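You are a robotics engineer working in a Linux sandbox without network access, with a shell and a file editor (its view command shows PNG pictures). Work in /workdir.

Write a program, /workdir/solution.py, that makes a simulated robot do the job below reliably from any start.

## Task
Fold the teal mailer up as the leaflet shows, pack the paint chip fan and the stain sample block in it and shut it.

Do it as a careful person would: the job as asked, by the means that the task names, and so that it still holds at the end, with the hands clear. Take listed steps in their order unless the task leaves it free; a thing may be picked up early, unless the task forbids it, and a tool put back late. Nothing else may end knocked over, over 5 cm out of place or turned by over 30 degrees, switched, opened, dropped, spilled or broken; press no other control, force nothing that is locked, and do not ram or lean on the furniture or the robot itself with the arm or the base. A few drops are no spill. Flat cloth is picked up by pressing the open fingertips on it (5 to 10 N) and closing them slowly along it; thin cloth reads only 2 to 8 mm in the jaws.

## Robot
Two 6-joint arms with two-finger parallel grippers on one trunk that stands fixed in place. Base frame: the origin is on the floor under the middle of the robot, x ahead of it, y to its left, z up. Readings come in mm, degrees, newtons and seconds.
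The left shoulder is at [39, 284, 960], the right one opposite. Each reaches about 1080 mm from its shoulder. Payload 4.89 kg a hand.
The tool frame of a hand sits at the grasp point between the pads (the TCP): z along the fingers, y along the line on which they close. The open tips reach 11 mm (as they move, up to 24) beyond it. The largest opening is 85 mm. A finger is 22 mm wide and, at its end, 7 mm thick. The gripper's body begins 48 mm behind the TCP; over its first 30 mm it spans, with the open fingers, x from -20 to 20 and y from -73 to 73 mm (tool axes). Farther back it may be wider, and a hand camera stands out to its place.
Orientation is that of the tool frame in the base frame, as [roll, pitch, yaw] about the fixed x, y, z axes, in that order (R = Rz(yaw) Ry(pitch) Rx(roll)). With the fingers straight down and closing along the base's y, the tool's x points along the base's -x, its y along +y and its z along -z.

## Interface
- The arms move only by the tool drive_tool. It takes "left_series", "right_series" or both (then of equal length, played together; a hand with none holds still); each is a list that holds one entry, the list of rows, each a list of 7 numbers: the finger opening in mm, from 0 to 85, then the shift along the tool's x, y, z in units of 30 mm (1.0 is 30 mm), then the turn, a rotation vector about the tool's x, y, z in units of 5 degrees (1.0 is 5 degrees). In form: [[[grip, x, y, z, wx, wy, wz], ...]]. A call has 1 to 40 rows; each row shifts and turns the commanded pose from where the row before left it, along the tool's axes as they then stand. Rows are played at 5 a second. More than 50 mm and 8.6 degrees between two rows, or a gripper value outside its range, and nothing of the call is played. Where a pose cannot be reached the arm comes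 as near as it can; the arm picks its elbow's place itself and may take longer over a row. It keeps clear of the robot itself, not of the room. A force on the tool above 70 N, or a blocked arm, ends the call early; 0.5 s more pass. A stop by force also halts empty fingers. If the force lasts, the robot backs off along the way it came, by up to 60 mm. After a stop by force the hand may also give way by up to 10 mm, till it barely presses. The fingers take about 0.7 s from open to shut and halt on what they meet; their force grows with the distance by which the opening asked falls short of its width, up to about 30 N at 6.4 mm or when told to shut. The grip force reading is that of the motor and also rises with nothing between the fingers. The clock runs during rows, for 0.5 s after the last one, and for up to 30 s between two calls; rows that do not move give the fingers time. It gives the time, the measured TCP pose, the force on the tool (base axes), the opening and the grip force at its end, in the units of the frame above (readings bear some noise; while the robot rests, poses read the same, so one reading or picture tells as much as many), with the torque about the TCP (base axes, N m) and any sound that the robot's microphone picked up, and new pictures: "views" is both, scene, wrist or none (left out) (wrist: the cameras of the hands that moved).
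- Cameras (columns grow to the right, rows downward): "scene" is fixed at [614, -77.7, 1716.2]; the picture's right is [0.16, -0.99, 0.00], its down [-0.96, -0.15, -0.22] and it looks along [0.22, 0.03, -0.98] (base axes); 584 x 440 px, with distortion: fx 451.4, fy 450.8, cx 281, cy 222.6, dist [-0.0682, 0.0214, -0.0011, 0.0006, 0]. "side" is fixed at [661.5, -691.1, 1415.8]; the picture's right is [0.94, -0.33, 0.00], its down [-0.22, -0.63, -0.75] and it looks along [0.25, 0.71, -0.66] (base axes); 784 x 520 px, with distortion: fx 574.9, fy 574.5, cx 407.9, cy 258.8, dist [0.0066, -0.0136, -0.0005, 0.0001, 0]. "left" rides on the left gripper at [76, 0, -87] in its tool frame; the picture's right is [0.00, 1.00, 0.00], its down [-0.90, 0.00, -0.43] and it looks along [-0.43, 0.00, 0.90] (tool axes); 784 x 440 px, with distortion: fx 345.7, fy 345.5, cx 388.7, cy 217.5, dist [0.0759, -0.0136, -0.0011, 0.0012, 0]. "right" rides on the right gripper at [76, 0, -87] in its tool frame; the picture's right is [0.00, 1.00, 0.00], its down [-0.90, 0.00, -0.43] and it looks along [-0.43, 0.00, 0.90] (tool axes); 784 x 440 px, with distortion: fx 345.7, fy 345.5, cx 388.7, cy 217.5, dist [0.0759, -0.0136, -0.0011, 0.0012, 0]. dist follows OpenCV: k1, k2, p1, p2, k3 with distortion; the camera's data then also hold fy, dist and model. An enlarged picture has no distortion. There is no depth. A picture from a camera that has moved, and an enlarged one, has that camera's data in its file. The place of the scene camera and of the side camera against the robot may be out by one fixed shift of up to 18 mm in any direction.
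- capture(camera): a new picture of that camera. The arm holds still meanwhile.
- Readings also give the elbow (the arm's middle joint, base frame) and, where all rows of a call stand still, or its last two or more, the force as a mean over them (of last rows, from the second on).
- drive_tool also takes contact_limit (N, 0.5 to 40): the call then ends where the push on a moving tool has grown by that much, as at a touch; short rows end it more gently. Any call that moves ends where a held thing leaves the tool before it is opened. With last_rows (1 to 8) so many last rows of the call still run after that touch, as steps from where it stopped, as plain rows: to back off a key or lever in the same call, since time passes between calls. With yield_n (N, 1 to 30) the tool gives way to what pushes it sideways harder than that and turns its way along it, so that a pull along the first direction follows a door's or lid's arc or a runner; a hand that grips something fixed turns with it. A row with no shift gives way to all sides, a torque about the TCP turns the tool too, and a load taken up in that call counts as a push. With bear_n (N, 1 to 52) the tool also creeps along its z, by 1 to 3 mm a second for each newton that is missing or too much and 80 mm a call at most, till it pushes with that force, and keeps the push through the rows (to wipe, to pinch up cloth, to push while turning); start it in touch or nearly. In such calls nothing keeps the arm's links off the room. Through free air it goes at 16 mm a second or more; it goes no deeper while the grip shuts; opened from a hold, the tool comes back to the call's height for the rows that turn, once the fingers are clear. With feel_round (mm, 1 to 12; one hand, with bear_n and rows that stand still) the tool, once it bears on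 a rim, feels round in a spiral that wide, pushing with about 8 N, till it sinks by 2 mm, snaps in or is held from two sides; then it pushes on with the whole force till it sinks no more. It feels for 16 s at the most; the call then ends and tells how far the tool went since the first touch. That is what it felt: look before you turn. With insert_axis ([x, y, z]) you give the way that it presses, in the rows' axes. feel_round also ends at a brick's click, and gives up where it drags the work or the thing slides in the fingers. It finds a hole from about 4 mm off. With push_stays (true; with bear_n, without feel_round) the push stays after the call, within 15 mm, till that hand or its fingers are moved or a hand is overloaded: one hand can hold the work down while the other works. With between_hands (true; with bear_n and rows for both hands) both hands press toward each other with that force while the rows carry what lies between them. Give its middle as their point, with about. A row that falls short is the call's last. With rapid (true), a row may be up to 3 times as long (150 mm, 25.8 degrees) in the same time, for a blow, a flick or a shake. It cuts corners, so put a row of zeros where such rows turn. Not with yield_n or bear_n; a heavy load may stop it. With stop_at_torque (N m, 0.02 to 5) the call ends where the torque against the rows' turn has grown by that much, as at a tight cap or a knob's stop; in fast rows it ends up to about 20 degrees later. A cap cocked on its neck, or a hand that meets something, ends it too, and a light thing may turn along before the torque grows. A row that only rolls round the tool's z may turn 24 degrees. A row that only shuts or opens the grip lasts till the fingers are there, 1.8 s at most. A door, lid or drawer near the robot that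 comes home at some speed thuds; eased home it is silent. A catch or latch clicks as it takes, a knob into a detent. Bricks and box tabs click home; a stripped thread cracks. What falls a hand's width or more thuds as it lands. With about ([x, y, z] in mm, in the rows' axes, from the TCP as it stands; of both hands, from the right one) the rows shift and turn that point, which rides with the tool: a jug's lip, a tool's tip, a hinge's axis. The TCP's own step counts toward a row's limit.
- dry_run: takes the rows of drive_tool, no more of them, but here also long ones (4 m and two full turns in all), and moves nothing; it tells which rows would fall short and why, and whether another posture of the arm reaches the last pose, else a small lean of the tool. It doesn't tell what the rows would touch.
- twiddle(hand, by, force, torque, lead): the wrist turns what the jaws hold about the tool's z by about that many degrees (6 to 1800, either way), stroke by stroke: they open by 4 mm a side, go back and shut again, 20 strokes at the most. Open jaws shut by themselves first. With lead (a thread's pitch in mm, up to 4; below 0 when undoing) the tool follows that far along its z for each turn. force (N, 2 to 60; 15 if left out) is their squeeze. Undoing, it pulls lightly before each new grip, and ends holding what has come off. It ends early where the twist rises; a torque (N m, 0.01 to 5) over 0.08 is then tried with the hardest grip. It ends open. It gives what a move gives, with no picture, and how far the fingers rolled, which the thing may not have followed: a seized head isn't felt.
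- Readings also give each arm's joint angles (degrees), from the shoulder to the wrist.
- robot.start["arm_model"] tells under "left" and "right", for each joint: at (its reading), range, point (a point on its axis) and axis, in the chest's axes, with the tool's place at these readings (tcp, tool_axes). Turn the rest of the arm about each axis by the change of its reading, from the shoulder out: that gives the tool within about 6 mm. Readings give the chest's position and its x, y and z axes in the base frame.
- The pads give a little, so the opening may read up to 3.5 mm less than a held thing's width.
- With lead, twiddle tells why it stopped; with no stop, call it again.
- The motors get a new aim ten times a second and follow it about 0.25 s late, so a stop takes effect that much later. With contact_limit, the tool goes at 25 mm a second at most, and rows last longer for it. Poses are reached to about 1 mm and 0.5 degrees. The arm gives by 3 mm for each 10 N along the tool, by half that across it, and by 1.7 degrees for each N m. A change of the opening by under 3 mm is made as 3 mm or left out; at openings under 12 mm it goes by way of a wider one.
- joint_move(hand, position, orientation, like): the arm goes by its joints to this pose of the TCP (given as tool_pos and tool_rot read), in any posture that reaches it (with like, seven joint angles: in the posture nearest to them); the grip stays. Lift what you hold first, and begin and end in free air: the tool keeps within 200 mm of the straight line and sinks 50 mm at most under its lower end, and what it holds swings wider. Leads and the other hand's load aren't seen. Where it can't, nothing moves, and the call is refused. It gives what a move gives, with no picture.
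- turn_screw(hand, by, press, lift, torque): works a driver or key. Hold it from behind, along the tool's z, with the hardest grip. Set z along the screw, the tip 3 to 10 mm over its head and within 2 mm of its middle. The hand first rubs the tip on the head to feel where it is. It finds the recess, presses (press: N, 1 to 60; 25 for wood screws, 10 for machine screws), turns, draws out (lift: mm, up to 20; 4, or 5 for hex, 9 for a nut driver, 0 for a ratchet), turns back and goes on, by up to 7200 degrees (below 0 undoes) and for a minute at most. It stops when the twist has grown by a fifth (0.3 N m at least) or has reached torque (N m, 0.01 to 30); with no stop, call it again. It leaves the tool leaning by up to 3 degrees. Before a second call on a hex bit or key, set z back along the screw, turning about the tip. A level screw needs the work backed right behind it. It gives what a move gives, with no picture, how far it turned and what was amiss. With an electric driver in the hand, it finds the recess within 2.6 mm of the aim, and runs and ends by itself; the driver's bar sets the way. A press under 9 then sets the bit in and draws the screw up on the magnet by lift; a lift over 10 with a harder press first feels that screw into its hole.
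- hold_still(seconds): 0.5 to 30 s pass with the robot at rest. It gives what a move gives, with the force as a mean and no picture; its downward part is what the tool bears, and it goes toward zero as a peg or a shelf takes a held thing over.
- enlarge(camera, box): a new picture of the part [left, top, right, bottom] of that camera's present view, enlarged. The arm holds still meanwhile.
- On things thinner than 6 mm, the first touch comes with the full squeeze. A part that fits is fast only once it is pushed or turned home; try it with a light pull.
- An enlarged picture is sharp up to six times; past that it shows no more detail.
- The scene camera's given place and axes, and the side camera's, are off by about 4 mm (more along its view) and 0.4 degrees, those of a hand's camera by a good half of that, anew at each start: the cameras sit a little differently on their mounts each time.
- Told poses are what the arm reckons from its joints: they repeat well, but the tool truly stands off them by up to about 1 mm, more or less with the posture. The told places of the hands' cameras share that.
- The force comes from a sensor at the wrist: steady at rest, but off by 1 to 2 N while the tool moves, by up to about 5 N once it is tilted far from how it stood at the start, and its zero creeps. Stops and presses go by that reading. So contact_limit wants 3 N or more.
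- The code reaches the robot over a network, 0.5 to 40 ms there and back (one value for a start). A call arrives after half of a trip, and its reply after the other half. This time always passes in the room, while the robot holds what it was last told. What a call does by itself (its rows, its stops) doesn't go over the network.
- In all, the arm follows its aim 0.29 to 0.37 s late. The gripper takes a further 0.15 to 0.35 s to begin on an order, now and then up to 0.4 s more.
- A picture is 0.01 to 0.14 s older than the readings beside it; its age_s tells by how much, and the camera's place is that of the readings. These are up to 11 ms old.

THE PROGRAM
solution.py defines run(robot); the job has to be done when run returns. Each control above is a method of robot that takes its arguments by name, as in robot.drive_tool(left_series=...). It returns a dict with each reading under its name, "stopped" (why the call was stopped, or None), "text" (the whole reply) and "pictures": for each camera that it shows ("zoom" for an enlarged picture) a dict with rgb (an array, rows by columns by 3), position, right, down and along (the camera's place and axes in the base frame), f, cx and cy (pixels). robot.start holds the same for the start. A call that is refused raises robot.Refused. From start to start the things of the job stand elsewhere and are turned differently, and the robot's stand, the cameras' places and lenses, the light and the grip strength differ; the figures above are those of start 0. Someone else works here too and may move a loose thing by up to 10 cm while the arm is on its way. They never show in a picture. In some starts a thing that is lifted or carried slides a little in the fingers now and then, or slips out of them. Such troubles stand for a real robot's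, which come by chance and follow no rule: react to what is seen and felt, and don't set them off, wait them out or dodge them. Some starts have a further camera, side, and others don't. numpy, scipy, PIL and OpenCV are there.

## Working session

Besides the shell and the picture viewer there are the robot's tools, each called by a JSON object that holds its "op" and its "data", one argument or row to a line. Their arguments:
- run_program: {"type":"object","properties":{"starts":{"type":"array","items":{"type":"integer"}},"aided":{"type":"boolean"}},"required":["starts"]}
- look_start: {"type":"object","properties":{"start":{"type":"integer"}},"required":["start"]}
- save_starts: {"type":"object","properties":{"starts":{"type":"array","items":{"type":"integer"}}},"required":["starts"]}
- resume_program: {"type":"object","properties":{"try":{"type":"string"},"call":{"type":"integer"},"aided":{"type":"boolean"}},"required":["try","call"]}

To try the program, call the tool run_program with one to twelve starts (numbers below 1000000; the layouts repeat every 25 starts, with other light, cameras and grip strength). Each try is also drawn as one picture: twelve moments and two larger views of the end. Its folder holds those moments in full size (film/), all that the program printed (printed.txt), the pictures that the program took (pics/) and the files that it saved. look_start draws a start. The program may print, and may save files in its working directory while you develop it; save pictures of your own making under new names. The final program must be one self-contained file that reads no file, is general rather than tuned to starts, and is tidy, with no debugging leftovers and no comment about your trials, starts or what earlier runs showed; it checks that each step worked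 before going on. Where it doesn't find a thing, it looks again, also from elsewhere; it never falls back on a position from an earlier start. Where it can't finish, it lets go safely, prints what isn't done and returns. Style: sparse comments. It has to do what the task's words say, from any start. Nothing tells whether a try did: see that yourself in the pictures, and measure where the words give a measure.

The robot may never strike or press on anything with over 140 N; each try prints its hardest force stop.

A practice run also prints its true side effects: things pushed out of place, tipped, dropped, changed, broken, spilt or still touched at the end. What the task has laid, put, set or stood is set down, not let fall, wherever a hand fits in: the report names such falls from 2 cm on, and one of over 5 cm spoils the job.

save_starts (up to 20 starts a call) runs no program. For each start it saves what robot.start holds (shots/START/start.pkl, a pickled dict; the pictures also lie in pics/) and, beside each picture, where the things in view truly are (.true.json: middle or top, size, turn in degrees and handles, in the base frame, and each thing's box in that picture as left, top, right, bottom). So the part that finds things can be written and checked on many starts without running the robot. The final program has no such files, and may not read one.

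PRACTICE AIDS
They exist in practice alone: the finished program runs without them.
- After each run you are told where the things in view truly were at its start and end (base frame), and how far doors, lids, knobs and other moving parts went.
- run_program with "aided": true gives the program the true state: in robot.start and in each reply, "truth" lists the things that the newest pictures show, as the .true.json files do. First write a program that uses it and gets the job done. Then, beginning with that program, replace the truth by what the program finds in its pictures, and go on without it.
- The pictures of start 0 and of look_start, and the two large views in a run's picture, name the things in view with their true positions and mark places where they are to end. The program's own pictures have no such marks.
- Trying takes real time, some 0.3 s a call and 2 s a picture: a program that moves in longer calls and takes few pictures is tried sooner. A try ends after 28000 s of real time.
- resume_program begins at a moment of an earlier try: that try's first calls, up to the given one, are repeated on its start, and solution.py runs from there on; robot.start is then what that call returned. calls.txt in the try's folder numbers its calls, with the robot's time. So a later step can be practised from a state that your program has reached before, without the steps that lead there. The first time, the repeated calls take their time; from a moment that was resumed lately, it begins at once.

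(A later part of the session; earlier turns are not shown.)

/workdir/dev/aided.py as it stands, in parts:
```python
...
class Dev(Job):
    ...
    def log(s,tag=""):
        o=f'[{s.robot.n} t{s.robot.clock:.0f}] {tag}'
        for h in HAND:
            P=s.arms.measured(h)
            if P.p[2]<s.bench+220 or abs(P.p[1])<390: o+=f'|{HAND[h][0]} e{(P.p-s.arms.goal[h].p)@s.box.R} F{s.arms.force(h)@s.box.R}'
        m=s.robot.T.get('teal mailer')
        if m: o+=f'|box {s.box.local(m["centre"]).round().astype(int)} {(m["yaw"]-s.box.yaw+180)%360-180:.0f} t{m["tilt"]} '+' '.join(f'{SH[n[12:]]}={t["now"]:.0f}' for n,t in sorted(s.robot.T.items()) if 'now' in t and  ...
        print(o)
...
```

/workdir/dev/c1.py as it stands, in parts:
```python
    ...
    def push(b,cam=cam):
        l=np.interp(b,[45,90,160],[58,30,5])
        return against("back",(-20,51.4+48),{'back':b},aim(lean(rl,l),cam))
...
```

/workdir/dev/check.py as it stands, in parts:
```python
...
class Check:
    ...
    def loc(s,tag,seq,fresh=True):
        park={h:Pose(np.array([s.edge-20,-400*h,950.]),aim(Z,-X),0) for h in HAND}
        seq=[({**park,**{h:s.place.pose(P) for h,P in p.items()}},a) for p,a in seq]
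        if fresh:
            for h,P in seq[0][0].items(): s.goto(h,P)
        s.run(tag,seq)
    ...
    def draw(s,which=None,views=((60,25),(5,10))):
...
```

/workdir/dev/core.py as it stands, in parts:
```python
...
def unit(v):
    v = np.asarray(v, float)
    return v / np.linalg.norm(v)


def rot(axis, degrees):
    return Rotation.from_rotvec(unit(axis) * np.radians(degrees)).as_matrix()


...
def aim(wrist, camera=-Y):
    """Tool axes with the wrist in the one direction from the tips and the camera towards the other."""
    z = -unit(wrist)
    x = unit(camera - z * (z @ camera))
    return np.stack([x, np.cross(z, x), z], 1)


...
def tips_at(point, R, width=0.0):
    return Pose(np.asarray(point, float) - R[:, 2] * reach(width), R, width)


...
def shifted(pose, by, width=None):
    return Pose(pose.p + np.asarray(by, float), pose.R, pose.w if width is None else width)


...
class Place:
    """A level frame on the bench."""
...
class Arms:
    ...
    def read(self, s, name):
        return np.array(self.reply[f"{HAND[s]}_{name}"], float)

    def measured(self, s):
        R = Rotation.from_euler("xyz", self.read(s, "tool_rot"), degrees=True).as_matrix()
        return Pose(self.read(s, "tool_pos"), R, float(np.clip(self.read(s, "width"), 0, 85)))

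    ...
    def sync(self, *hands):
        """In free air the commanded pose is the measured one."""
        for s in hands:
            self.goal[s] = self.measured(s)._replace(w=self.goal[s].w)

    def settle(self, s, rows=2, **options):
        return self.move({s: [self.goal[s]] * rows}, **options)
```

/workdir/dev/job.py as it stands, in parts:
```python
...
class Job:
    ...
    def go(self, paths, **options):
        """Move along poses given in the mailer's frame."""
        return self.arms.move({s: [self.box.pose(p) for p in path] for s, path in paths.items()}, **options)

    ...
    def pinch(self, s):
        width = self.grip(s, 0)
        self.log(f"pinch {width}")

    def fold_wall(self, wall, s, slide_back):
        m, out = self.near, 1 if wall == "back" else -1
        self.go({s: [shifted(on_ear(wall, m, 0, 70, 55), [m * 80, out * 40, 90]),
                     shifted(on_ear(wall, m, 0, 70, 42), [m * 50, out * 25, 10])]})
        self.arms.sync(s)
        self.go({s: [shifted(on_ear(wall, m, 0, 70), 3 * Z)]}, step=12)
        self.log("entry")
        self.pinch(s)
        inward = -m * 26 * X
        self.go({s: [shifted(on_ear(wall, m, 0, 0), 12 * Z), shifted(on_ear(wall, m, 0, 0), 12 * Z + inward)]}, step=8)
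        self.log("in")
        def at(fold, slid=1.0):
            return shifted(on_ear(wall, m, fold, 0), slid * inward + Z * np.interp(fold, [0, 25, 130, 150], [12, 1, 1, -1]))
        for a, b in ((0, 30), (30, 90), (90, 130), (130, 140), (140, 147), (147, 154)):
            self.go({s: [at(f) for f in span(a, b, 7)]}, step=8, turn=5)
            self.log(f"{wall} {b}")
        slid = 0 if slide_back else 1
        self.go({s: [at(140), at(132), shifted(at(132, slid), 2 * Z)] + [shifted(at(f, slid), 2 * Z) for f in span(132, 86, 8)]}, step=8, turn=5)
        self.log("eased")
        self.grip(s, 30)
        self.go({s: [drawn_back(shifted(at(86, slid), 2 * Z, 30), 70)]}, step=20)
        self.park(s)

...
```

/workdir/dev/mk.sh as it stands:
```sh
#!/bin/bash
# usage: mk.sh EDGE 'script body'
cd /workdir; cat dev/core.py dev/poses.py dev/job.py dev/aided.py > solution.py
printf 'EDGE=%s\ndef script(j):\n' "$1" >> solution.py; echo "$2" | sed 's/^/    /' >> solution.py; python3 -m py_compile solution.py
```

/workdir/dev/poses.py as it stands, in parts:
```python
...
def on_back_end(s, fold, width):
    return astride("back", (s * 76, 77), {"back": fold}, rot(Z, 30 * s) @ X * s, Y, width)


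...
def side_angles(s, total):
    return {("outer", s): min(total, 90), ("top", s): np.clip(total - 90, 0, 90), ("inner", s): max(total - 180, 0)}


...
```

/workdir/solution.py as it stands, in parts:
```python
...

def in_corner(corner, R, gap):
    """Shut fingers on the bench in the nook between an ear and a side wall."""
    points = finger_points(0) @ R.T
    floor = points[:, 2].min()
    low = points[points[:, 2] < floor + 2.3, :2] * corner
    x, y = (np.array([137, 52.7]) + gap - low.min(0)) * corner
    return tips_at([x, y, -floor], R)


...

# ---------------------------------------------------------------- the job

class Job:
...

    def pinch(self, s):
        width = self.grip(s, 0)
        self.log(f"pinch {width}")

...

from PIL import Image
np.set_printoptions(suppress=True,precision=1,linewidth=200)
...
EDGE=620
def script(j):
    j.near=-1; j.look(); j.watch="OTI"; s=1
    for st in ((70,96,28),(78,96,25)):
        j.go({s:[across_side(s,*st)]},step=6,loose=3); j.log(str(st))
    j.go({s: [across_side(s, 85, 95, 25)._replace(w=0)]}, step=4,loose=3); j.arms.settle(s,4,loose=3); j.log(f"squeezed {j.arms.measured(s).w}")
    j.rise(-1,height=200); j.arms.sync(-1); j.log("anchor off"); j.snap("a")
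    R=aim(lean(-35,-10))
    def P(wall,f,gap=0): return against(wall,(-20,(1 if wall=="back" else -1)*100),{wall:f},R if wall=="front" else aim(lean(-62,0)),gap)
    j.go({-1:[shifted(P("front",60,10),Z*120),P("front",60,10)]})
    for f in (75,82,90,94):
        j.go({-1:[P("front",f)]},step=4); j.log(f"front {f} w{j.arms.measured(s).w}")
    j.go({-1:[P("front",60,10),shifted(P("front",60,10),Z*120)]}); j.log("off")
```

{"op": "resume_program", "data": {
  "try": "020_start23",
  "call": 89,
  "aided": true
}}

```text
start 23: the program ran to its end; ended at 203 s after 13 calls; force stops 0; side effects: wj mailer right side is still touched; wj mailer right inner is still touched; picture: runs/021_start23/film.png
truly, at the start (base frame, mm): teal mailer middle [791.0, -69.0, 723.0], turned -9.0 degrees; paint chip fan middle [885.0, 329.0, 731.0], turned -126.0 degrees; teal mailer inside top [792.0, -65.0, 725.0], turned -9.0 degrees; stain sample block middle [832.0, -322.0, 731.0], turned -10.0 degrees; teal mailer left front ear middle [667.0, -131.0, 723.0], turned to -0.0 degrees (shut 90.0, open 0.0); teal mailer front wall middle [778.0, -151.0, 723.0], turned to 0.0 degrees (shut 90.0, open 0.0); teal mailer left inner wall middle [600.0, -38.0, 723.0], turned to -0.0 degrees (shut 90.0, open 0.0); teal mailer left wall top middle [633.0, -43.0, 723.0], turned to -0.0 degrees (shut 90.0, open 0.0); teal mailer left outer wall middle [668.0, -49.0, 723.0], turned to -0.0 degrees (shut 90.0, open 0.0); teal mailer right front ear middle [889.0, -168.0, 723.0], turned to -0.0 degrees (shut 90.0, open 0.0)
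truly, at the end (base frame, mm): teal mailer middle [631.0, 0.0, 724.0], turned -90.0 degrees; paint chip fan middle [885.0, 329.0, 731.0], turned -126.0 degrees; teal mailer inside top [635.0, 0.0, 726.0], turned -90.0 degrees; stain sample block middle [832.0, -322.0, 731.0], turned -10.0 degrees; teal mailer right inner wall middle [632.0, -87.0, 760.0], turned to 121.8 degrees (shut 90.0, open 0.0); teal mailer right outer wall middle [632.0, -93.0, 756.0], turned to 90.3 degrees (shut 90.0, open 0.0); teal mailer right wall top middle [632.0, -90.0, 789.0], turned to 57.6 degrees (shut 90.0, open 0.0); teal mailer right front ear middle [590.0, -90.0, 761.0], turned to 89.7 degrees (shut 90.0, open 0.0); teal mailer right back ear middle [675.0, -90.0, 760.0], turned to 89.7 degrees (shut 90.0, open 0.0); teal mailer front wall middle [568.0, 0.0, 754.0], turned to 67.6 degrees (shut 90.0, open 0.0); teal mailer back wall middle [696.0, 1.0, 752.0], turned to 66.6 degrees (shut 90.0, open 0.0); teal mailer right lid wing middle [730.0, -104.0, 826.0], turned to 0.6 degrees (shut 90.0, open 0.0); teal mailer lid middle [730.0, 1.0, 826.0], turned to -1.2 degrees (shut 90.0, open 0.0); teal mailer left front ear middle [567.0, 112.0, 752.0], turned to -2.8 degrees (shut 90.0, open 0.0); teal mailer tuck flap middle [763.0, 1.0, 896.0], turned to -0.6 degrees (shut 90.0, open 0.0); teal mailer left back ear middle [696.0, 113.0, 750.0], turned to -4.8 degrees (shut 90.0, open 0.0)
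truly, parts that move: teal mailer left front ear turns from 90 (shut) to 0 (open) degrees: -0 at the start, -2.8 to -0 on the way, -2.8 at the end; teal mailer front wall turns from 90 (shut) to 0 (open) degrees: 0 at the start, 0 to 77.5 on the way, 67.6 at the end; teal mailer left inner wall turns from 90 (shut) to 0 (open) degrees: -0 at the start, -0 to -0 on the way, -0 at the end; teal mailer left wall top turns from 90 (shut) to 0 (open) degrees: -0 at the start, -0 to -0 on the way, 0 at the end; teal mailer left outer wall turns from 90 (shut) to 0 (open) degrees: -0 at the start, -0 to 0.4 on the way, 0.4 at the end; teal mailer right front ear turns from 90 (shut) to 0 (open) degrees: -0 at the start, -0 to 108.3 on the way, 89.7 at the end; teal mailer left back ear turns from 90 (shut) to 0 (open) degrees: -0.3 at the start, -4.8 to -0.3 on the way, -4.8 at the end; teal mailer left lid wing turns from 90 (shut) to 0 (open) degrees: 0 at the start, 0 to 0 on the way, 0 at the end
[1 t189] (70, 96, 28)|r e[-0.1 -0.  -0.3] F[-0.3  1.8 -0.5]|l e[0. 0. 0.] F[ 1.  -1.1 32. ]|box [0 0 1] -1 t0 B=68 F=69 lBE=-5 lO=0 lT=0 rBE=89 rFE=89 rI=91 rO=89 rT=64
[2 t190] (78, 96, 25)|r e[-0.4 -0.2  1.9] F[-0.8  0.2  4.4]|l e[0. 0. 0.] F[ 1.4 -0.6 31.5]|box [0 0 1] -1 t0 B=68 F=69 lBE=-5 lO=0 lT=0 rBE=89 rFE=89 rI=104 rO=89 rT=62
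[4 t193] squeezed 9.2|r e[ 1.1 -0.3  0.9] F[ 2.6 -0.4  2.4]|l e[0. 0. 0.] F[ 0.9 -0.7 31.8]|box [0 0 1] -1 t0 B=67 F=68 lBE=-5 lO=0 lT=0 rBE=90 rFE=90 rI=122 rO=90 rT=58
[5 t195] anchor off|r e[-0.2  0.4  0.9] F[0.6 0.3 2.9]|l e[0. 0. 0.] F[ 0.5  1.3 -1.4]|box [-1  0  2] 0 t0 B=67 F=68 lBE=-5 rBE=90 rFE=90 rI=122 rO=90 rT=58 T=-1
[9 t199] front 75 w9.6|r e[0.5 2.1 1.3] F[1.3 5.  4.5]|l e[-0.4 -1.3 -1.1] F[-0.7 -4.7 -1.8]|box [-1  4  4] -2 t1 B=67 F=68 lO=0 lT=0 rBE=90 rFE=90 rI=122 rO=90 rT=58
[10 t200] front 82 w10.0|r e[2.1 3.4 1.8] F[4.  8.6 4. ]|l e[-0.9 -2.1 -1.9] F[-4.  -8.3 -5.8]|box [0 8 5] -4 t2 B=67 F=68 lO=0 lT=0 rBE=90 rFE=90 rI=122 rO=90 rT=58
[11 t201] front 90 w10.8|r e[2.9 4.2 2.6] F[ 6.2 10.7  5.4]|l e[-2.  -3.3 -1.7] F[ -6.6 -10.4  -6.5]|box [ 2 12  6] -6 t3 B=67 F=68 lO=0 lT=0 rBE=90 rFE=90 rI=122 rO=90 rT=58
[12 t202] front 94 w11.2|r e[3.5 4.8 3. ] F[ 8.4 11.5  5.4]|l e[-1.5 -3.8 -2. ] F[ -8.5 -11.   -5.4]|box [ 3 15  6] -7 t3 B=67 F=68 lO=0 lT=0 rBE=90 rFE=90 rI=122 rO=90 rT=58
[13 t203] off|r e[0.8 1.  1.3] F[1.8 0.6 4.1]|l e[0.2 0.4 0.7] F[ 0.8  0.8 -1.4]|box [0 1 2] -1 t1 B=67 F=68 lBE=-5 rBE=90 rFE=90 rI=122 rO=90 rT=58 T=-1
```

```bash
cd /workdir
cat >> dev/poses.py <<'EOF'


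def round_corner(s, inner, turn, low, gap=0.0):
    """Open jaws: one fingertip at `inner`, the other at height `low` against the outside of the front corner."""
    way = rot(Z, -turn) @ X
    edge = inner + np.outer(np.linspace(-11, 11, 12), np.cross(Z, way))
    exits = np.minimum((94.8 - edge[:, 0]) / max(way[0], 1e-6), (edge[:, 1] + 52.8) / max(-way[1], 1e-6))
    across = (way * (exits.max() + gap) + Z * (low - inner[2])) * [s, 1, 1]
    camera = np.cross(way, Z) * [s, 1, 1]
    wrist = Z - unit(across) * unit(across)[2]
    return tips_at(np.multiply(inner, [s, 1, 1]) + across / 2, aim(wrist, camera), np.linalg.norm(across))


ROLL = [((108, 4, 95), 102, 53), ((88, 4, 92), 86, 53), ((68, 2, 84), 66, 53), ((52, -2, 75), 50, 52),
        ((46, -8, 62), 42, 48), ((46, -20, 46), 25, 42), ((52, -20, 38), 0, 38), ((60, -16, 33), 0, 33),
        ((70, -12, 28), 0, 28), ((78, -12, 25), 0, 25)]
EOF
cat > dev/c5.py <<'EOF'
exec(open('/workdir/dev/core.py').read());exec(open('/workdir/dev/poses.py').read()); exec(open('/workdir/dev/check.py').read())
for edge,s in((620,1),):
    box=Place([edge+10,0,722],-90); C=Check(box,edge); A={'front':90,'back':90}
    A['front_ear',s]=A['back_ear',s]=90
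    H=on_back_end(-s,90,3)
    P0=round_corner(s,*ROLL[0]); print(P0.w)
    for d,t,f in(((110,-32,-30),41,70),((45,-32,-8),68,70),((4,-32,0),88,70)):
        C.loc(f'in{t}',[({-s:H,s:shifted(P0,np.multiply(d,[s,1,1]))},{**A,'front':f,**side_angles(s,t)})])
    for st,t in zip(ROLL,(90,120,145,168,184,205,218,232,246,258)):
        P=round_corner(s,*st)
        C.loc(f'roll{t} w{P.w:.0f}',[({-s:H,s:P},{**A,**side_angles(s,t)})])
    C.draw(which=[0,3,5,7],views=((0,5),(70,25)))
EOF
python3 dev/c5.py | sed 's/, L tip.back[^ ]* [-0-9]*@0//g'
```

```text
2440376.3922895603<string>:90: RuntimeWarning: invalid value encountered in sqrt
numpy/linalg/_linalg.py:2431: RuntimeWarning: invalid value encountered in det
  r = _umath_linalg.det(a, signature=signature)
Traceback (most recent call last):
  File "/workdir/dev/c5.py", line 8, in <module>
    C.loc(f'in{t}',[({-s:H,s:shifted(P0,np.multiply(d,[s,1,1]))},{**A,'front':f,**side_angles(s,t)})])
    ~~~~~^^^^^^^^^^^^^^^^^^^^^^^^^^^^^^^^^^^^^^^^^^^^^^^^^^^^^^^^^^^^^^^^^^^^^^^^^^^^^^^^^^^^^^^^^^^^^
  File "<string>", line 78, in loc
  File "<string>", line 73, in goto
  File "<string>", line 32, in ik
  File "scipy/spatial/transform/_rotation.pyx", line 1159, in scipy.spatial.transform._rotation.Rotation.from_matrix
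numpy.linalg.LinAlgError: SVD did not converge
```

View /workdir/dev/v.png

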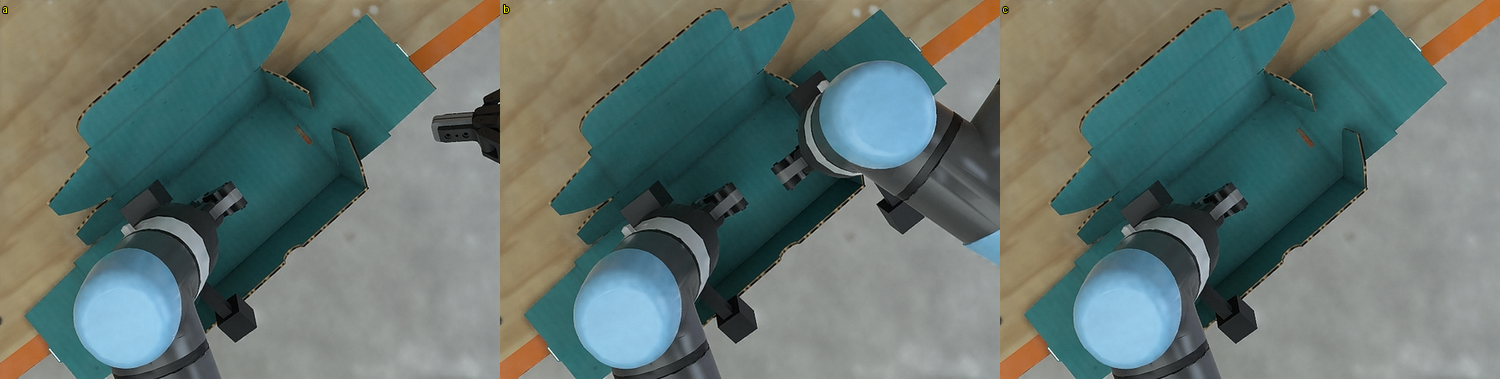

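```bash
cd /workdir; python3 - <<'EOF'
s=open('dev/poses.py').read()
s=s.replace('''    exits = np.minimum((94.8 - edge[:, 0]) / max(way[0], 1e-6), (edge[:, 1] + 52.8) / max(-way[1], 1e-6))
    across = (way * (exits.max() + gap) + Z * (low - inner[2])) * [s, 1, 1]
''','''    steps = np.arange(0, 85, 0.25)
    swept = edge + steps[:, None, None] * way
    within = ((swept[..., 0] < 94.8) & (swept[..., 1] > -52.8)).any(1)
    across = (way * (steps[within].max() + gap) + Z * (low - inner[2])) * [s, 1, 1]
''')
open('dev/poses.py','w').write(s)
EOF
python3 dev/c5.py | sed 's/, L tip.back[^ ]* [-0-9]*@0//g'
```

```text
73.44428160176938
in41[1]: L tip/back 0@0, L knuckle/back_ear- 1@0
in68[1]: R tip/inner+ -2@0, R knuckle/inner+ -1@0, L knuckle/back_ear- 1@0
in88[1]: R tip/inner+ -2@0, R knuckle/inner+ -2@0, L knuckle/back_ear- 1@0
roll90 w73[1]: R tip/inner+ -2@0, R knuckle/inner+ -2@0, R tip/front 0@0, R tip/front_ear+ 1@0, R tip/outer+ 0@0, R body/inner+ 3@0, L knuckle/back_ear- 1@0
roll120 w69[1]: R tip/inner+ 0@0, R tip/front 0@0, R tip/front_ear+ 0@0, R tip/outer+ -1@0, L knuckle/back_ear- 1@0
roll145 w68[1]: R tip/inner+ -3@0, R tip/front 1@0, R tip/front_ear+ 1@0, R tip/outer+ -1@0, L knuckle/back_ear- 1@0
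roll168 w69[1]: R tip/inner+ -1@0, R tip/front 2@0, R tip/front_ear+ 2@0, R tip/outer+ -1@0, L knuckle/back_ear- 1@0
roll184 w67[1]: R tip/inner+ -1@0, R tip/front 3@0, R tip/front_ear+ 3@0, R tip/outer+ -1@0, L knuckle/back_ear- 1@0
roll205 w58[1]: R tip/inner+ -2@0, R tip/front 4@0, R tip/front_ear+ 4@0, R tip/outer+ -0@0, R tip/top+ 3@0, L knuckle/back_ear- 1@0
roll218 w43[1]: R tip/inner+ 0@0, R tip/front_ear+ 3@0, R tip/outer+ -0@0, R tip/top+ -0@0, L knuckle/back_ear- 1@0
roll232 w35[1]: R tip/inner+ 1@0, R tip/front_ear+ 3@0, R tip/outer+ -0@0, R tip/top+ -0@0, L knuckle/back_ear- 1@0
roll246 w25[1]: R tip/inner+ 1@0, R tip/front_ear+ 3@0, R tip/outer+ -0@0, R tip/top+ -0@0, L knuckle/back_ear- 1@0
roll258 w17[1]: R tip/top+ 1@0, R tip/inner+ -0@0, R tip/front_ear+ 3@0, R tip/outer+ -0@0, R knuckle/outer+ 2@0, R knuckle/top+ 2@0, L knuckle/back_ear- 1@0
```

```bash
cd /workdir; python3 - <<'EOF'
s=open('dev/job.py').read()
s=s.replace('''        self.pinch(s)
        self.go({s: [on_back_end(s, 90, 0)]}, step=5, turn=4)

    def fold_ear''','''        self.pinch(s)

    def fold_ear''')
s+='''
    def roll_first(self, s):
        first = round_corner(s, *ROLL[0])
        def before(by):
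            return shifted(first, np.multiply(by, [s, 1, 1]))
        self.go({s: [before((140, -32, 60)), before((140, -32, -38))]})
        self.arms.sync(s)
        self.go({s: [before((100, -32, -34)), before((45, -32, -10)), before((8, -32, 0))]}, step=10)
        self.log("raised")
        self.go({s: [before((6, 0, 0))], -s: [on_back_end(-s, 90, 0)]}, step=5, turn=4)
        self.log("upright")
        for stage in ROLL:
            self.go({s: [round_corner(s, *stage)]}, step=6, turn=5, loose=3)
            self.log(f"roll {stage[0]}")
        self.go({s: [round_corner(s, (85, -12, 25), 0, 25)._replace(w=0)]}, step=4, loose=3)
        self.arms.settle(s, 4, loose=3)
        self.log(f"squeezed {self.arms.measured(s).w}")
'''
open('dev/job.py','w').write(s)
EOF
dev/mk.sh 620 'j.near=-1; j.watch="OTI"; s=1
j.rise(-1,1,height=200); j.arms.sync(-1); j.look()
j.take_back(-1,70); j.look()
j.roll_first(1)
j.go({1:[across_side(1,72,108,25)]}); j.arms.settle(1,3); j.log("open"); j.rise(1); j.park(1); j.log("off"); j.grip(-1,40); j.log("free"); j.snap("c")'
```

```text
(no output)
```

{"op": "resume_program", "data": {
  "try": "019_start23",
  "call": 79,
  "aided": true
}}

```text
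start 23: the program ran to its end; ended at 225 s after 29 calls; force stops 0; side effects: none; picture: runs/022_start23/film.png
truly, at the start (base frame, mm): teal mailer middle [791.0, -69.0, 723.0], turned -9.0 degrees; paint chip fan middle [885.0, 329.0, 731.0], turned -126.0 degrees; teal mailer inside top [792.0, -65.0, 725.0], turned -9.0 degrees; stain sample block middle [832.0, -322.0, 731.0], turned -10.0 degrees; teal mailer left front ear middle [667.0, -131.0, 723.0], turned to -0.0 degrees (shut 90.0, open 0.0); teal mailer front wall middle [778.0, -151.0, 723.0], turned to 0.0 degrees (shut 90.0, open 0.0); teal mailer left inner wall middle [600.0, -38.0, 723.0], turned to -0.0 degrees (shut 90.0, open 0.0); teal mailer left wall top middle [633.0, -43.0, 723.0], turned to -0.0 degrees (shut 90.0, open 0.0); teal mailer left outer wall middle [668.0, -49.0, 723.0], turned to -0.0 degrees (shut 90.0, open 0.0); teal mailer right front ear middle [889.0, -168.0, 723.0], turned to -0.0 degrees (shut 90.0, open 0.0)
truly, at the end (base frame, mm): teal mailer middle [635.0, 2.0, 723.0], turned -85.0 degrees; paint chip fan middle [885.0, 329.0, 731.0], turned -126.0 degrees; teal mailer inside top [639.0, 2.0, 725.0], turned -85.0 degrees; stain sample block middle [832.0, -322.0, 731.0], turned -10.0 degrees; teal mailer left back ear middle [684.0, 119.0, 753.0], turned to -4.7 degrees (shut 90.0, open 0.0); teal mailer left outer wall middle [624.0, 126.0, 724.0], turned to 0.2 degrees (shut 90.0, open 0.0); teal mailer left lid wing middle [699.0, 113.0, 834.0], turned to 0.0 degrees (shut 90.0, open 0.0); teal mailer left wall top middle [621.0, 161.0, 724.0], turned to -0.0 degrees (shut 90.0, open 0.0); teal mailer back wall middle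 [693.0, 7.0, 755.0], turned to 79.3 degrees (shut 90.0, open 0.0); teal mailer left front ear middle [568.0, 109.0, 753.0], turned to -2.8 degrees (shut 90.0, open 0.0); teal mailer left inner wall middle [618.0, 195.0, 724.0], turned to 0.0 degrees (shut 90.0, open 0.0); teal mailer lid middle [709.0, 8.0, 834.0], turned to -1.4 degrees (shut 90.0, open 0.0); teal mailer front wall middle [579.0, -3.0, 754.0], turned to 81.3 degrees (shut 90.0, open 0.0); teal mailer tuck flap middle [725.0, 10.0, 910.0], turned to -0.6 degrees (shut 90.0, open 0.0); teal mailer right back ear middle [679.0, -90.0, 757.0], turned to 76.8 degrees (shut 90.0, open 0.0); teal mailer right front ear middle [610.0, -95.0, 757.0], turned to 78.4 degrees (shut 90.0, open 0.0)
truly, parts that move: teal mailer left front ear turns from 90 (shut) to 0 (open) degrees: -0 at the start, -2.8 to -0 on the way, -2.8 at the end; teal mailer front wall turns from 90 (shut) to 0 (open) degrees: 0 at the start, 0 to 89.4 on the way, 81.3 at the end; teal mailer left inner wall turns from 90 (shut) to 0 (open) degrees: -0 at the start, -0 to -0 on the way, 0 at the end; teal mailer left wall top turns from 90 (shut) to 0 (open) degrees: -0 at the start, -0 to -0 on the way, -0 at the end; teal mailer left outer wall turns from 90 (shut) to 0 (open) degrees: -0 at the start, -0 to 0.4 on the way, 0.2 at the end; teal mailer right front ear turns from 90 (shut) to 0 (open) degrees: -0 at the start, -0 to 90 on the way, 78.4 at the end; teal mailer left back ear turns from 90 (shut) to 0 (open) degrees: -0.3 at the start, -4.8 to 1.1 on the way, -4.7 at the end; teal mailer left lid wing turns from 90 (shut) to 0 (open) degrees: 0 at the start, 0 to 0 on the way, 0 at the end
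BE=85 rFE=85 rI=8 rO=80 rT=8
[8 t195] upright|r e[ 0.7 -0.6  1. ] F[ 1.9 -1.4  2.3]|l e[-0.3  0.7  1. ] F[-0.1  1.4 -0.1]|box [0 2 2] 0 t0 B=90 lO=0 lT=0 rBE=89 rFE=88 rI=5 rO=83 rT=6
[9 t196] roll (108, 4, 95)|r e[ 2.8 -0.7  1.2] F[ 7.4 -1.3  4.3]|l e[-1.2  1.4  0.8] F[-4.5  2.9 -2.7]|box [-2  0  2] -1 t0 B=90 lO=0 lT=0 rBE=89 rFE=89 rI=5 rO=84 rT=6
[10 t198] roll (88, 4, 92)|r e[ 0.8 -0.6  1.4] F[3.5 0.5 2.6]|l e[-0.2 -0.1  0.7] F[0.3 0.8 2.4]|box [-1 -1  2] -1 t0 B=90 lO=0 lT=0 rBE=90 rFE=90 rI=12 rO=90 rT=18
[11 t199] roll (68, 2, 84)|r e[ 1.  -0.3  1.2] F[ 2.2 -0.6  0.9]|l e[-0.4 -0.1  0.7] F[-1.  -0.3  1.4]|box [-2 -1  2] -1 t0 B=90 F=89 lO=0 lT=0 rBE=90 rFE=90 rI=12 rO=90 rT=48
[12 t202] roll (52, -2, 75)|r e[ 0.4 -0.8  0.4] F[ 0.4 -0.1  1. ]|l e[-0.1 -0.1  0.7] F[ 1.3 -0.2  2.8]|box [-1 -1  2] -1 t0 B=90 F=88 lO=0 lT=0 rBE=90 rFE=90 rI=10 rO=90 rT=69
[13 t203] roll (46, -8, 62)|r e[ 0.4 -0.8  0.8] F[ 0.2 -0.4  1.1]|l e[-0.  -0.1  0.7] F[-0.6  0.2  1.7]|box [-1 -1  2] -1 t0 B=90 F=87 lO=0 lT=0 rBE=90 rFE=90 rI=9 rO=90 rT=86
[14 t205] roll (46, -20, 46)|r e[ 0.5 -0.4  0.4] F[-1.   1.2  2.1]|l e[-0.   0.1  0.7] F[ 2.8 -0.4  2.5]|box [-1  0  2] 0 t0 B=90 F=86 lO=0 lT=0 rBE=90 rFE=90 rI=17 rO=90 rT=99
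[15 t207] roll (52, -20, 38)|r e[ 0.5 -1.4 -0. ] F[ 0.1 -1.4  1. ]|l e[-1.   1.3  0.6] F[-1.2  3.   0.3]|box [-1  2  2] 1 t0 B=90 F=86 lO=0 lT=0 rBE=90 rFE=90 rI=28 rO=90 rT=99
[17 t210] roll (60, -16, 33)|r e[ 0.1 -0.6 -0.2] F[ 1.3 -1.2  0. ]|l e[-1.1  1.1  0.6] F[-0.5  1.3 -1.7]|box [-1  2  2] 1 t0 B=90 F=86 lO=0 lT=0 rBE=90 rFE=90 rI=41 rO=90 rT=98
[18 t211] roll (70, -12, 28)|r e[0.7 0.1 1. ] F[ 1.9 -3.4  3.3]|l e[-1.3  1.3  0.6] F[-1.5  2.7 -2.4]|box [-1  3  2] 1 t0 B=90 F=86 lO=0 lT=0 rBE=90 rFE=90 rI=59 rO=90 rT=99
[19 t213] roll (78, -12, 25)|r e[-0.3  0.2  2.9] F[-0.9 -1.5  6.8]|l e[-0.9  1.2  0.6] F[-1.2  2.1 -3. ]|box [-1  3  2] 1 t0 B=90 F=86 lO=0 lT=0 rBE=89 rFE=89 rI=69 rO=89 rT=94
[21 t216] squeezed 18.8|r e[-1.9  0.2  2.9] F[-3.4 -1.3  6.7]|l e[-0.3  0.6  0.7] F[ 1.9  1.4 -2.1]|box [0 3 1] 1 t0 B=90 F=86 lO=0 lT=0 rBE=89 rFE=89 rI=81 rO=89 rT=85
[23 t218] open|r e[ 0.1 -0.1  0.4] F[-1.  -1.   0.1]|l e[-0.5  0.7  0.7] F[ 1.7  1.2 -1.9]|box [0 3 2] 1 t0 B=90 F=86 lO=0 lT=0 rBE=89 rFE=89 rI=72 rO=89 rT=86
[25 t222] off|l e[-0.4  0.6  0.8] F[ 0.6  1.3 -2. ]|box [-1  1  2] 0 t0 B=90 F=81 lI=0 lO=0 lT=-0 rBE=86 rFE=78 T=-1
[27 t225] free|l e[-0.5  0.6  0.8] F[ 0.3  1.1 -1.9]|box [-1  1  1] 0 t0 B=79 F=81 lBE=-5 lI=0 lO=0 lT=-0 rBE=77 rFE=78 T=-1
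```

```bash
cd /workdir
dev/mk.sh 620 'j.near=-1; j.watch="OTI"; s=1
def lg(t): j.log(t+f" w{j.arms.measured(s).w} g{j.arms.reply["right_grasp_force"]}")
def P(inner,z,w=None):
    p=round_corner(s,(inner,-12,z),0,z); return p if w is None else p._replace(w=w)
for k in range(3):
    j.go({s:[P(80,25,0)]},step=4,loose=3); j.arms.settle(s,4,loose=3); lg("shut")
    j.go({s:[P(64,25)]},step=6,loose=3); j.arms.settle(s,2,loose=3); lg("open")
j.go({s:[P(64,16)]},step=6,loose=3); lg("deep")
j.go({s:[P(80,16,0)]},step=4,loose=3); j.arms.settle(s,4,loose=3); lg("shut deep")
j.go({s:[P(85,16,0)]},step=4,loose=3); j.arms.settle(s,4,loose=3); lg("shut deep")
j.snap("a","left"); j.snap("b","right",(85,0,20),70)'
```

```text
(no output)
```

{"op": "resume_program", "data": {
  "try": "022_start23",
  "call": 97,
  "aided": true
}}

```text
start 23: the program ran to its end; ended at 233 s after 21 calls; force stops 0; side effects: wj mailer back is still touched; wj mailer left back ear is still touched; wj mailer right side is still touched; wj mailer right inner is still touched; picture: runs/023_start23/film.png
truly, at the start (base frame, mm): teal mailer middle [791.0, -69.0, 723.0], turned -9.0 degrees; paint chip fan middle [885.0, 329.0, 731.0], turned -126.0 degrees; teal mailer inside top [792.0, -65.0, 725.0], turned -9.0 degrees; stain sample block middle [832.0, -322.0, 731.0], turned -10.0 degrees; teal mailer left front ear middle [667.0, -131.0, 723.0], turned to -0.0 degrees (shut 90.0, open 0.0); teal mailer front wall middle [778.0, -151.0, 723.0], turned to 0.0 degrees (shut 90.0, open 0.0); teal mailer left inner wall middle [600.0, -38.0, 723.0], turned to -0.0 degrees (shut 90.0, open 0.0); teal mailer left wall top middle [633.0, -43.0, 723.0], turned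 to -0.0 degrees (shut 90.0, open 0.0); teal mailer left outer wall middle [668.0, -49.0, 723.0], turned to -0.0 degrees (shut 90.0, open 0.0); teal mailer right front ear middle [889.0, -168.0, 723.0], turned to -0.0 degrees (shut 90.0, open 0.0)
truly, at the end (base frame, mm): teal mailer middle [635.0, 3.0, 724.0], turned -85.0 degrees; paint chip fan middle [885.0, 329.0, 731.0], turned -126.0 degrees; teal mailer inside top [639.0, 3.0, 725.0], turned -85.0 degrees; stain sample block middle [832.0, -322.0, 731.0], turned -10.0 degrees; teal mailer right inner wall middle [643.0, -84.0, 757.0], turned to 98.4 degrees (shut 90.0, open 0.0); teal mailer right outer wall middle [644.0, -90.0, 755.0], turned to 90.0 degrees (shut 90.0, open 0.0); teal mailer left back ear middle [677.0, 119.0, 754.0], turned to -0.1 degrees (shut 90.0, open 0.0); teal mailer right front ear middle [614.0, -90.0, 754.0], turned to 89.5 degrees (shut 90.0, open 0.0); teal mailer right wall top middle [643.0, -87.0, 787.0], turned to 82.0 degrees (shut 90.0, open 0.0); teal mailer right back ear middle [672.0, -84.0, 754.0], turned to 89.5 degrees (shut 90.0, open 0.0); teal mailer left outer wall middle [624.0, 127.0, 724.0], turned to 0.2 degrees (shut 90.0, open 0.0); teal mailer left lid wing middle [678.0, 112.0, 837.0], turned to 0.0 degrees (shut 90.0, open 0.0); teal mailer left wall top middle [621.0, 162.0, 724.0], turned to -0.0 degrees (shut 90.0, open 0.0); teal mailer back wall middle [687.0, 7.0, 755.0], turned to 90.1 degrees (shut 90.0, open 0.0); teal mailer right lid wing middle [697.0, -97.0, 836.0], turned to 0.6 degrees (shut 90.0, open 0.0); teal mailer front wall middle [583.0, -2.0, 755.0], turned to 88.3 degrees (shut 90.0, open 0.0)
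truly, parts that move: teal mailer left front ear turns from 90 (shut) to 0 (open) degrees: -0 at the start, -2.8 to -0 on the way, -2.8 at the end; teal mailer front wall turns from 90 (shut) to 0 (open) degrees: 0 at the start, 0 to 89.4 on the way, 88.3 at the end; teal mailer left inner wall turns from 90 (shut) to 0 (open) degrees: -0 at the start, -0 to -0 on the way, 0 at the end; teal mailer left wall top turns from 90 (shut) to 0 (open) degrees: -0 at the start, -0 to -0 on the way, -0 at the end; teal mailer left outer wall turns from 90 (shut) to 0 (open) degrees: -0 at the start, -0 to 0.3 on the way, 0.2 at the end; teal mailer right front ear turns from 90 (shut) to 0 (open) degrees: -0 at the start, -0 to 90 on the way, 89.5 at the end; teal mailer back wall turns from 90 (shut) to 0 (open) degrees: 69 at the start, 69 to 90.4 on the way, 90.1 at the end; teal mailer right inner wall turns from 90 (shut) to 0 (open) degrees: -0.3 at the start, -0.3 to 109.4 on the way, 98.4 at the end
[2 t214] shut w19.2 g30.8|r e[-0.  -0.9  2.6] F[ 3.4 -4.9  9.3]|l e[-0.4  0.2  0. ] F[-2.   4.  -3.5]|box [0 2 2] 1 t0 B=90 F=86 lO=0 lT=0 rBE=89 rFE=89 rI=78 rO=89 rT=88
[4 t216] open w32.0 g2.4|r e[ 0.1 -0.3 -1.2] F[ 2.9 -1.3  0.8]|l e[-0.2  0.   0.2] F[-1.6  2.8 -1.2]|box [0 0 2] 0 t0 B=90 F=86 lO=0 lT=0 rBE=90 rFE=90 rI=64 rO=90 rT=88
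[6 t219] shut w9.2 g24.0|r e[ 1.6 -0.3  0.4] F[ 6.8 -1.5  3. ]|l e[-1.7  0.4  0.4] F[-6.2  3.3 -1.9]|box [-2  0  2] 0 t0 B=90 F=85 lO=0 lT=0 rBE=90 rFE=90 rI=109 rO=90 rT=71
[8 t221] open w31.6 g1.0|r e[-0.2 -0.2 -0.9] F[ 2.8 -0.9 -0.3]|l e[-0.1 -0.2  0.2] F[-2.7  1.2 -1.9]|box [-1 -1  2] -1 t0 B=90 F=85 lO=0 lT=0 rBE=90 rFE=89 rI=99 rO=90 rT=80
  SOUND ['heard: click']
[10 t224] shut w9.6 g37.6|r e[ 1.  -0.2 -0.9] F[ 5.9 -1.7  1.3]|l e[-1.4  0.1  0.4] F[-6.   1.1 -1.5]|box [-2 -2  2] -1 t0 B=90 F=87 lO=0 lT=-0 rBE=90 rFE=90 rI=100 rO=90 rT=81
[12 t226] open w31.6 g1.1|r e[ 0.1  0.  -0.8] F[ 1.8 -0.8  0.9]|l e[ 0.1 -0.3  0. ] F[-1.   1.3 -2.8]|box [ 0 -2  2] -1 t0 B=90 F=88 lO=0 lT=-0 rBE=90 rFE=89 rI=98 rO=90 rT=81
[13 t227] deep w31.6 g0.8|r e[ 0.   0.1 -0.5] F[1.9 0.  1.4]|l e[-0.1 -0.3  0. ] F[-1.7  1.2 -2.5]|box [-1 -2  2] -1 t0 B=90 F=88 lO=0 lT=-0 rBE=90 rFE=89 rI=98 rO=90 rT=81
[15 t230] shut deep w9.6 g38.0|r e[ 1.2  0.  -0.8] F[ 5.1 -0.7 -0.2]|l e[-1.3 -0.1  0.3] F[-5.7  1.4 -2. ]|box [-2 -2  2] -1 t0 B=90 F=88 lO=0 lT=-0 rBE=90 rFE=90 rI=98 rO=90 rT=82
[17 t232] shut deep w9.6 g37.9|r e[ 0.1 -0.1 -1.1] F[ 2.3 -0.   0. ]|l e[-0.3 -0.2  0.2] F[-2.9  1.1 -2.2]|box [-1 -2  2] -1 t0 B=90 F=88 lO=0 lT=-0 rBE=90 rFE=90 rI=98 rO=90 rT=82
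```

```bash
cd /workdir
python3 - <<'EOF'
import re
s=open('runs/014_start23/solution.py').read()
i=s.index('def in_corner'); j=s.index('# ---------------------------------------------------------------- the job')
print(s[i:j][330:2200])
i=s.index('    def pinch'); j=s.index('from PIL')
print(s[i:j][:2500]); print(s[s.index('def script'):])
EOF
python3 - <<'EOF'
import pickle
d=pickle.load(open('/workdir/shots/13/start.pkl','rb')); print([k for k in d]); 
EOF
cat dev/c2.py | head -12
```

```text
r], R)


def on_wing(m, back, lid, wing, width):
    angles = {"back": back, "lid": lid, ("wing", m): wing}
    return astride(("wing", m), (m * 89, 131), angles, rot(Z, 30 * m) @ X * m, -Y, width)


def on_front_ear(m, front, ear, width):
    angles = {"front": front, ("front_ear", m): ear}
    return astride(("front_ear", m), (m * 97, -92), angles, rot(Z, -30 * m) @ X * m, Y, width)


BACK_FOLD = [(a, np.interp(a, [60, 157], [0, -52]), np.interp(a, [0, 50], [25, 0])) for a in span(0, 157, 7)]
BACK_EASE = [(a, np.interp(a, [90, 157], [-25, -52]), 0) for a in span(150, 90, 8)]
FRONT_FOLD = [(a, np.interp(a, [0, 60, 100, 157], [38, 8, 0, -32])) for a in span(0, 157, 7)]
FRONT_EASE = [(a, np.interp(a, [90, 110, 157], [0, 0, -32])) for a in span(150, 90, 8)]



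    def pinch(self, s):
        width = self.grip(s, 0)
        self.log(f"pinch {width}")

    def fold_back(self):
        m = self.near
        self.hold_down(-m, standing(m * 15, -12, CARD, aim(lean(0, -40), -Y)), 32)
        self.log("hold")
        entry = on_wing(m, *BACK_FOLD[0], 60)
        self.go({m: [shifted(on_wing(m, 0, 0, 50, 60), [m * 80, 40, 60]), shifted(on_wing(m, 0, 0, 35, 60), [m * 55, 30, 6]), entry]}, step=20)
        self.log("entry")
        self.pinch(m)
        for part in (BACK_FOLD[:9], BACK_FOLD[9:14], BACK_FOLD[14:20], BACK_FOLD[20:], BACK_EASE):
            self.go({m: [on_wing(m, *angles, 0) for angles in part]}, step=8, turn=5)
            self.log(f"back {part[-1]}")
        self.grip(m, 30)
        self.go({m: [drawn_back(on_wing(m, *BACK_EASE[-1], 30), 75)]}, step=20)
        self.arms.move({-m: [shifted(self.arms.goal[-m], Z * 8), drawn_back(self.arms.goal[-m], 100)]}, step=20)
        self.park(m)

    def fold_front(self):
        m = self.near
        entry = on_front_ear(m, *FRONT_FOLD[0], 75)
        self.go({-m: [shifted(on_front_ear(m, 0, 55, 75), [m * 80, -40, 70]), shifted(on_front_ear(m, 0, 45, 75), [m * 50, -25, 8]), entry]}, step=20)
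        self.log("entry")
        self.pinch(-m)
        for part in (FRONT_FOLD[:7], FRONT_FOLD[7:14], FRONT_FOLD[14:20], FRONT_FOLD[20:], FRONT_EASE):
            self.go({-m: [shifted(on_front_ear(m, *angles, 0), -1.5 * Z) for angles in part]}, step=8, turn=5)
            self.log(f"front {part[-1]}")
        self.grip(-m, 30)
        self.go({-m: [drawn_back(on_front_ear(m, *FRONT_EASE[-1], 30), 75)]}, step=20)
        self.park(-m)



def script(j):
    j.rise(1,-1); j.lay_sideways(); j.log("caged"); j.look(); j.fold_back(); j.log("rest"); j.snap("a"); j.look(); j.fold_front(); j.log("rest"); j.snap("b")

['stopped', 'text', 'clock', 'left_tool_pos', 'left_tool_rot', 'left_ft_force', 'left_wrist_torque', 'left_width', 'left_grasp_force', 'left_joint angles', 'left_elbow', 'right_tool_pos', 'right_tool_rot', 'right_ft_force', 'right_wrist_torque', 'right_width', 'right_grasp_force', 'right_joint angles', 'right_elbow', 'chest position', 'chest axes', 'pictures', 'arm_model']
import json,pickle,numpy as np
P=pickle.load(open('/workdir/dev/poses.pkl','rb'))
E={k:620 for k in(0,1,3,6,10,16,17,23)};E[14]=670
for k in range(25):
    T={}
    for c in('scene','side','left','right'):
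        for t in json.load(open(f'/workdir/shots/{k}/pics/000_{c}.true.json'))['things']: T[t['name']]=t
    m=T['teal mailer'];e=E.get(k,570);c=np.array(m['centre'][:2]);a=np.radians(m['yaw']);R=np.array([[np.cos(a),-np.sin(a)],[np.sin(a),np.cos(a)]])
    cs=[(c+R@[su*146,sv*62]-[e,0]).round().astype(int).tolist() for su,sv in((1,-1),(-1,1),(1,1),(-1,-1))]
    g=lambda n:(int(T[n]['centre'][0]-e),int(T[n]['centre'][1]),int(T[n]['yaw']))
    print(k,e,(c-[e,0]).astype(int),m['yaw'],'A',cs[:2],'B',cs[2:],'fan',g('paint chip fan'),'blk',g('stain sample block'))
```

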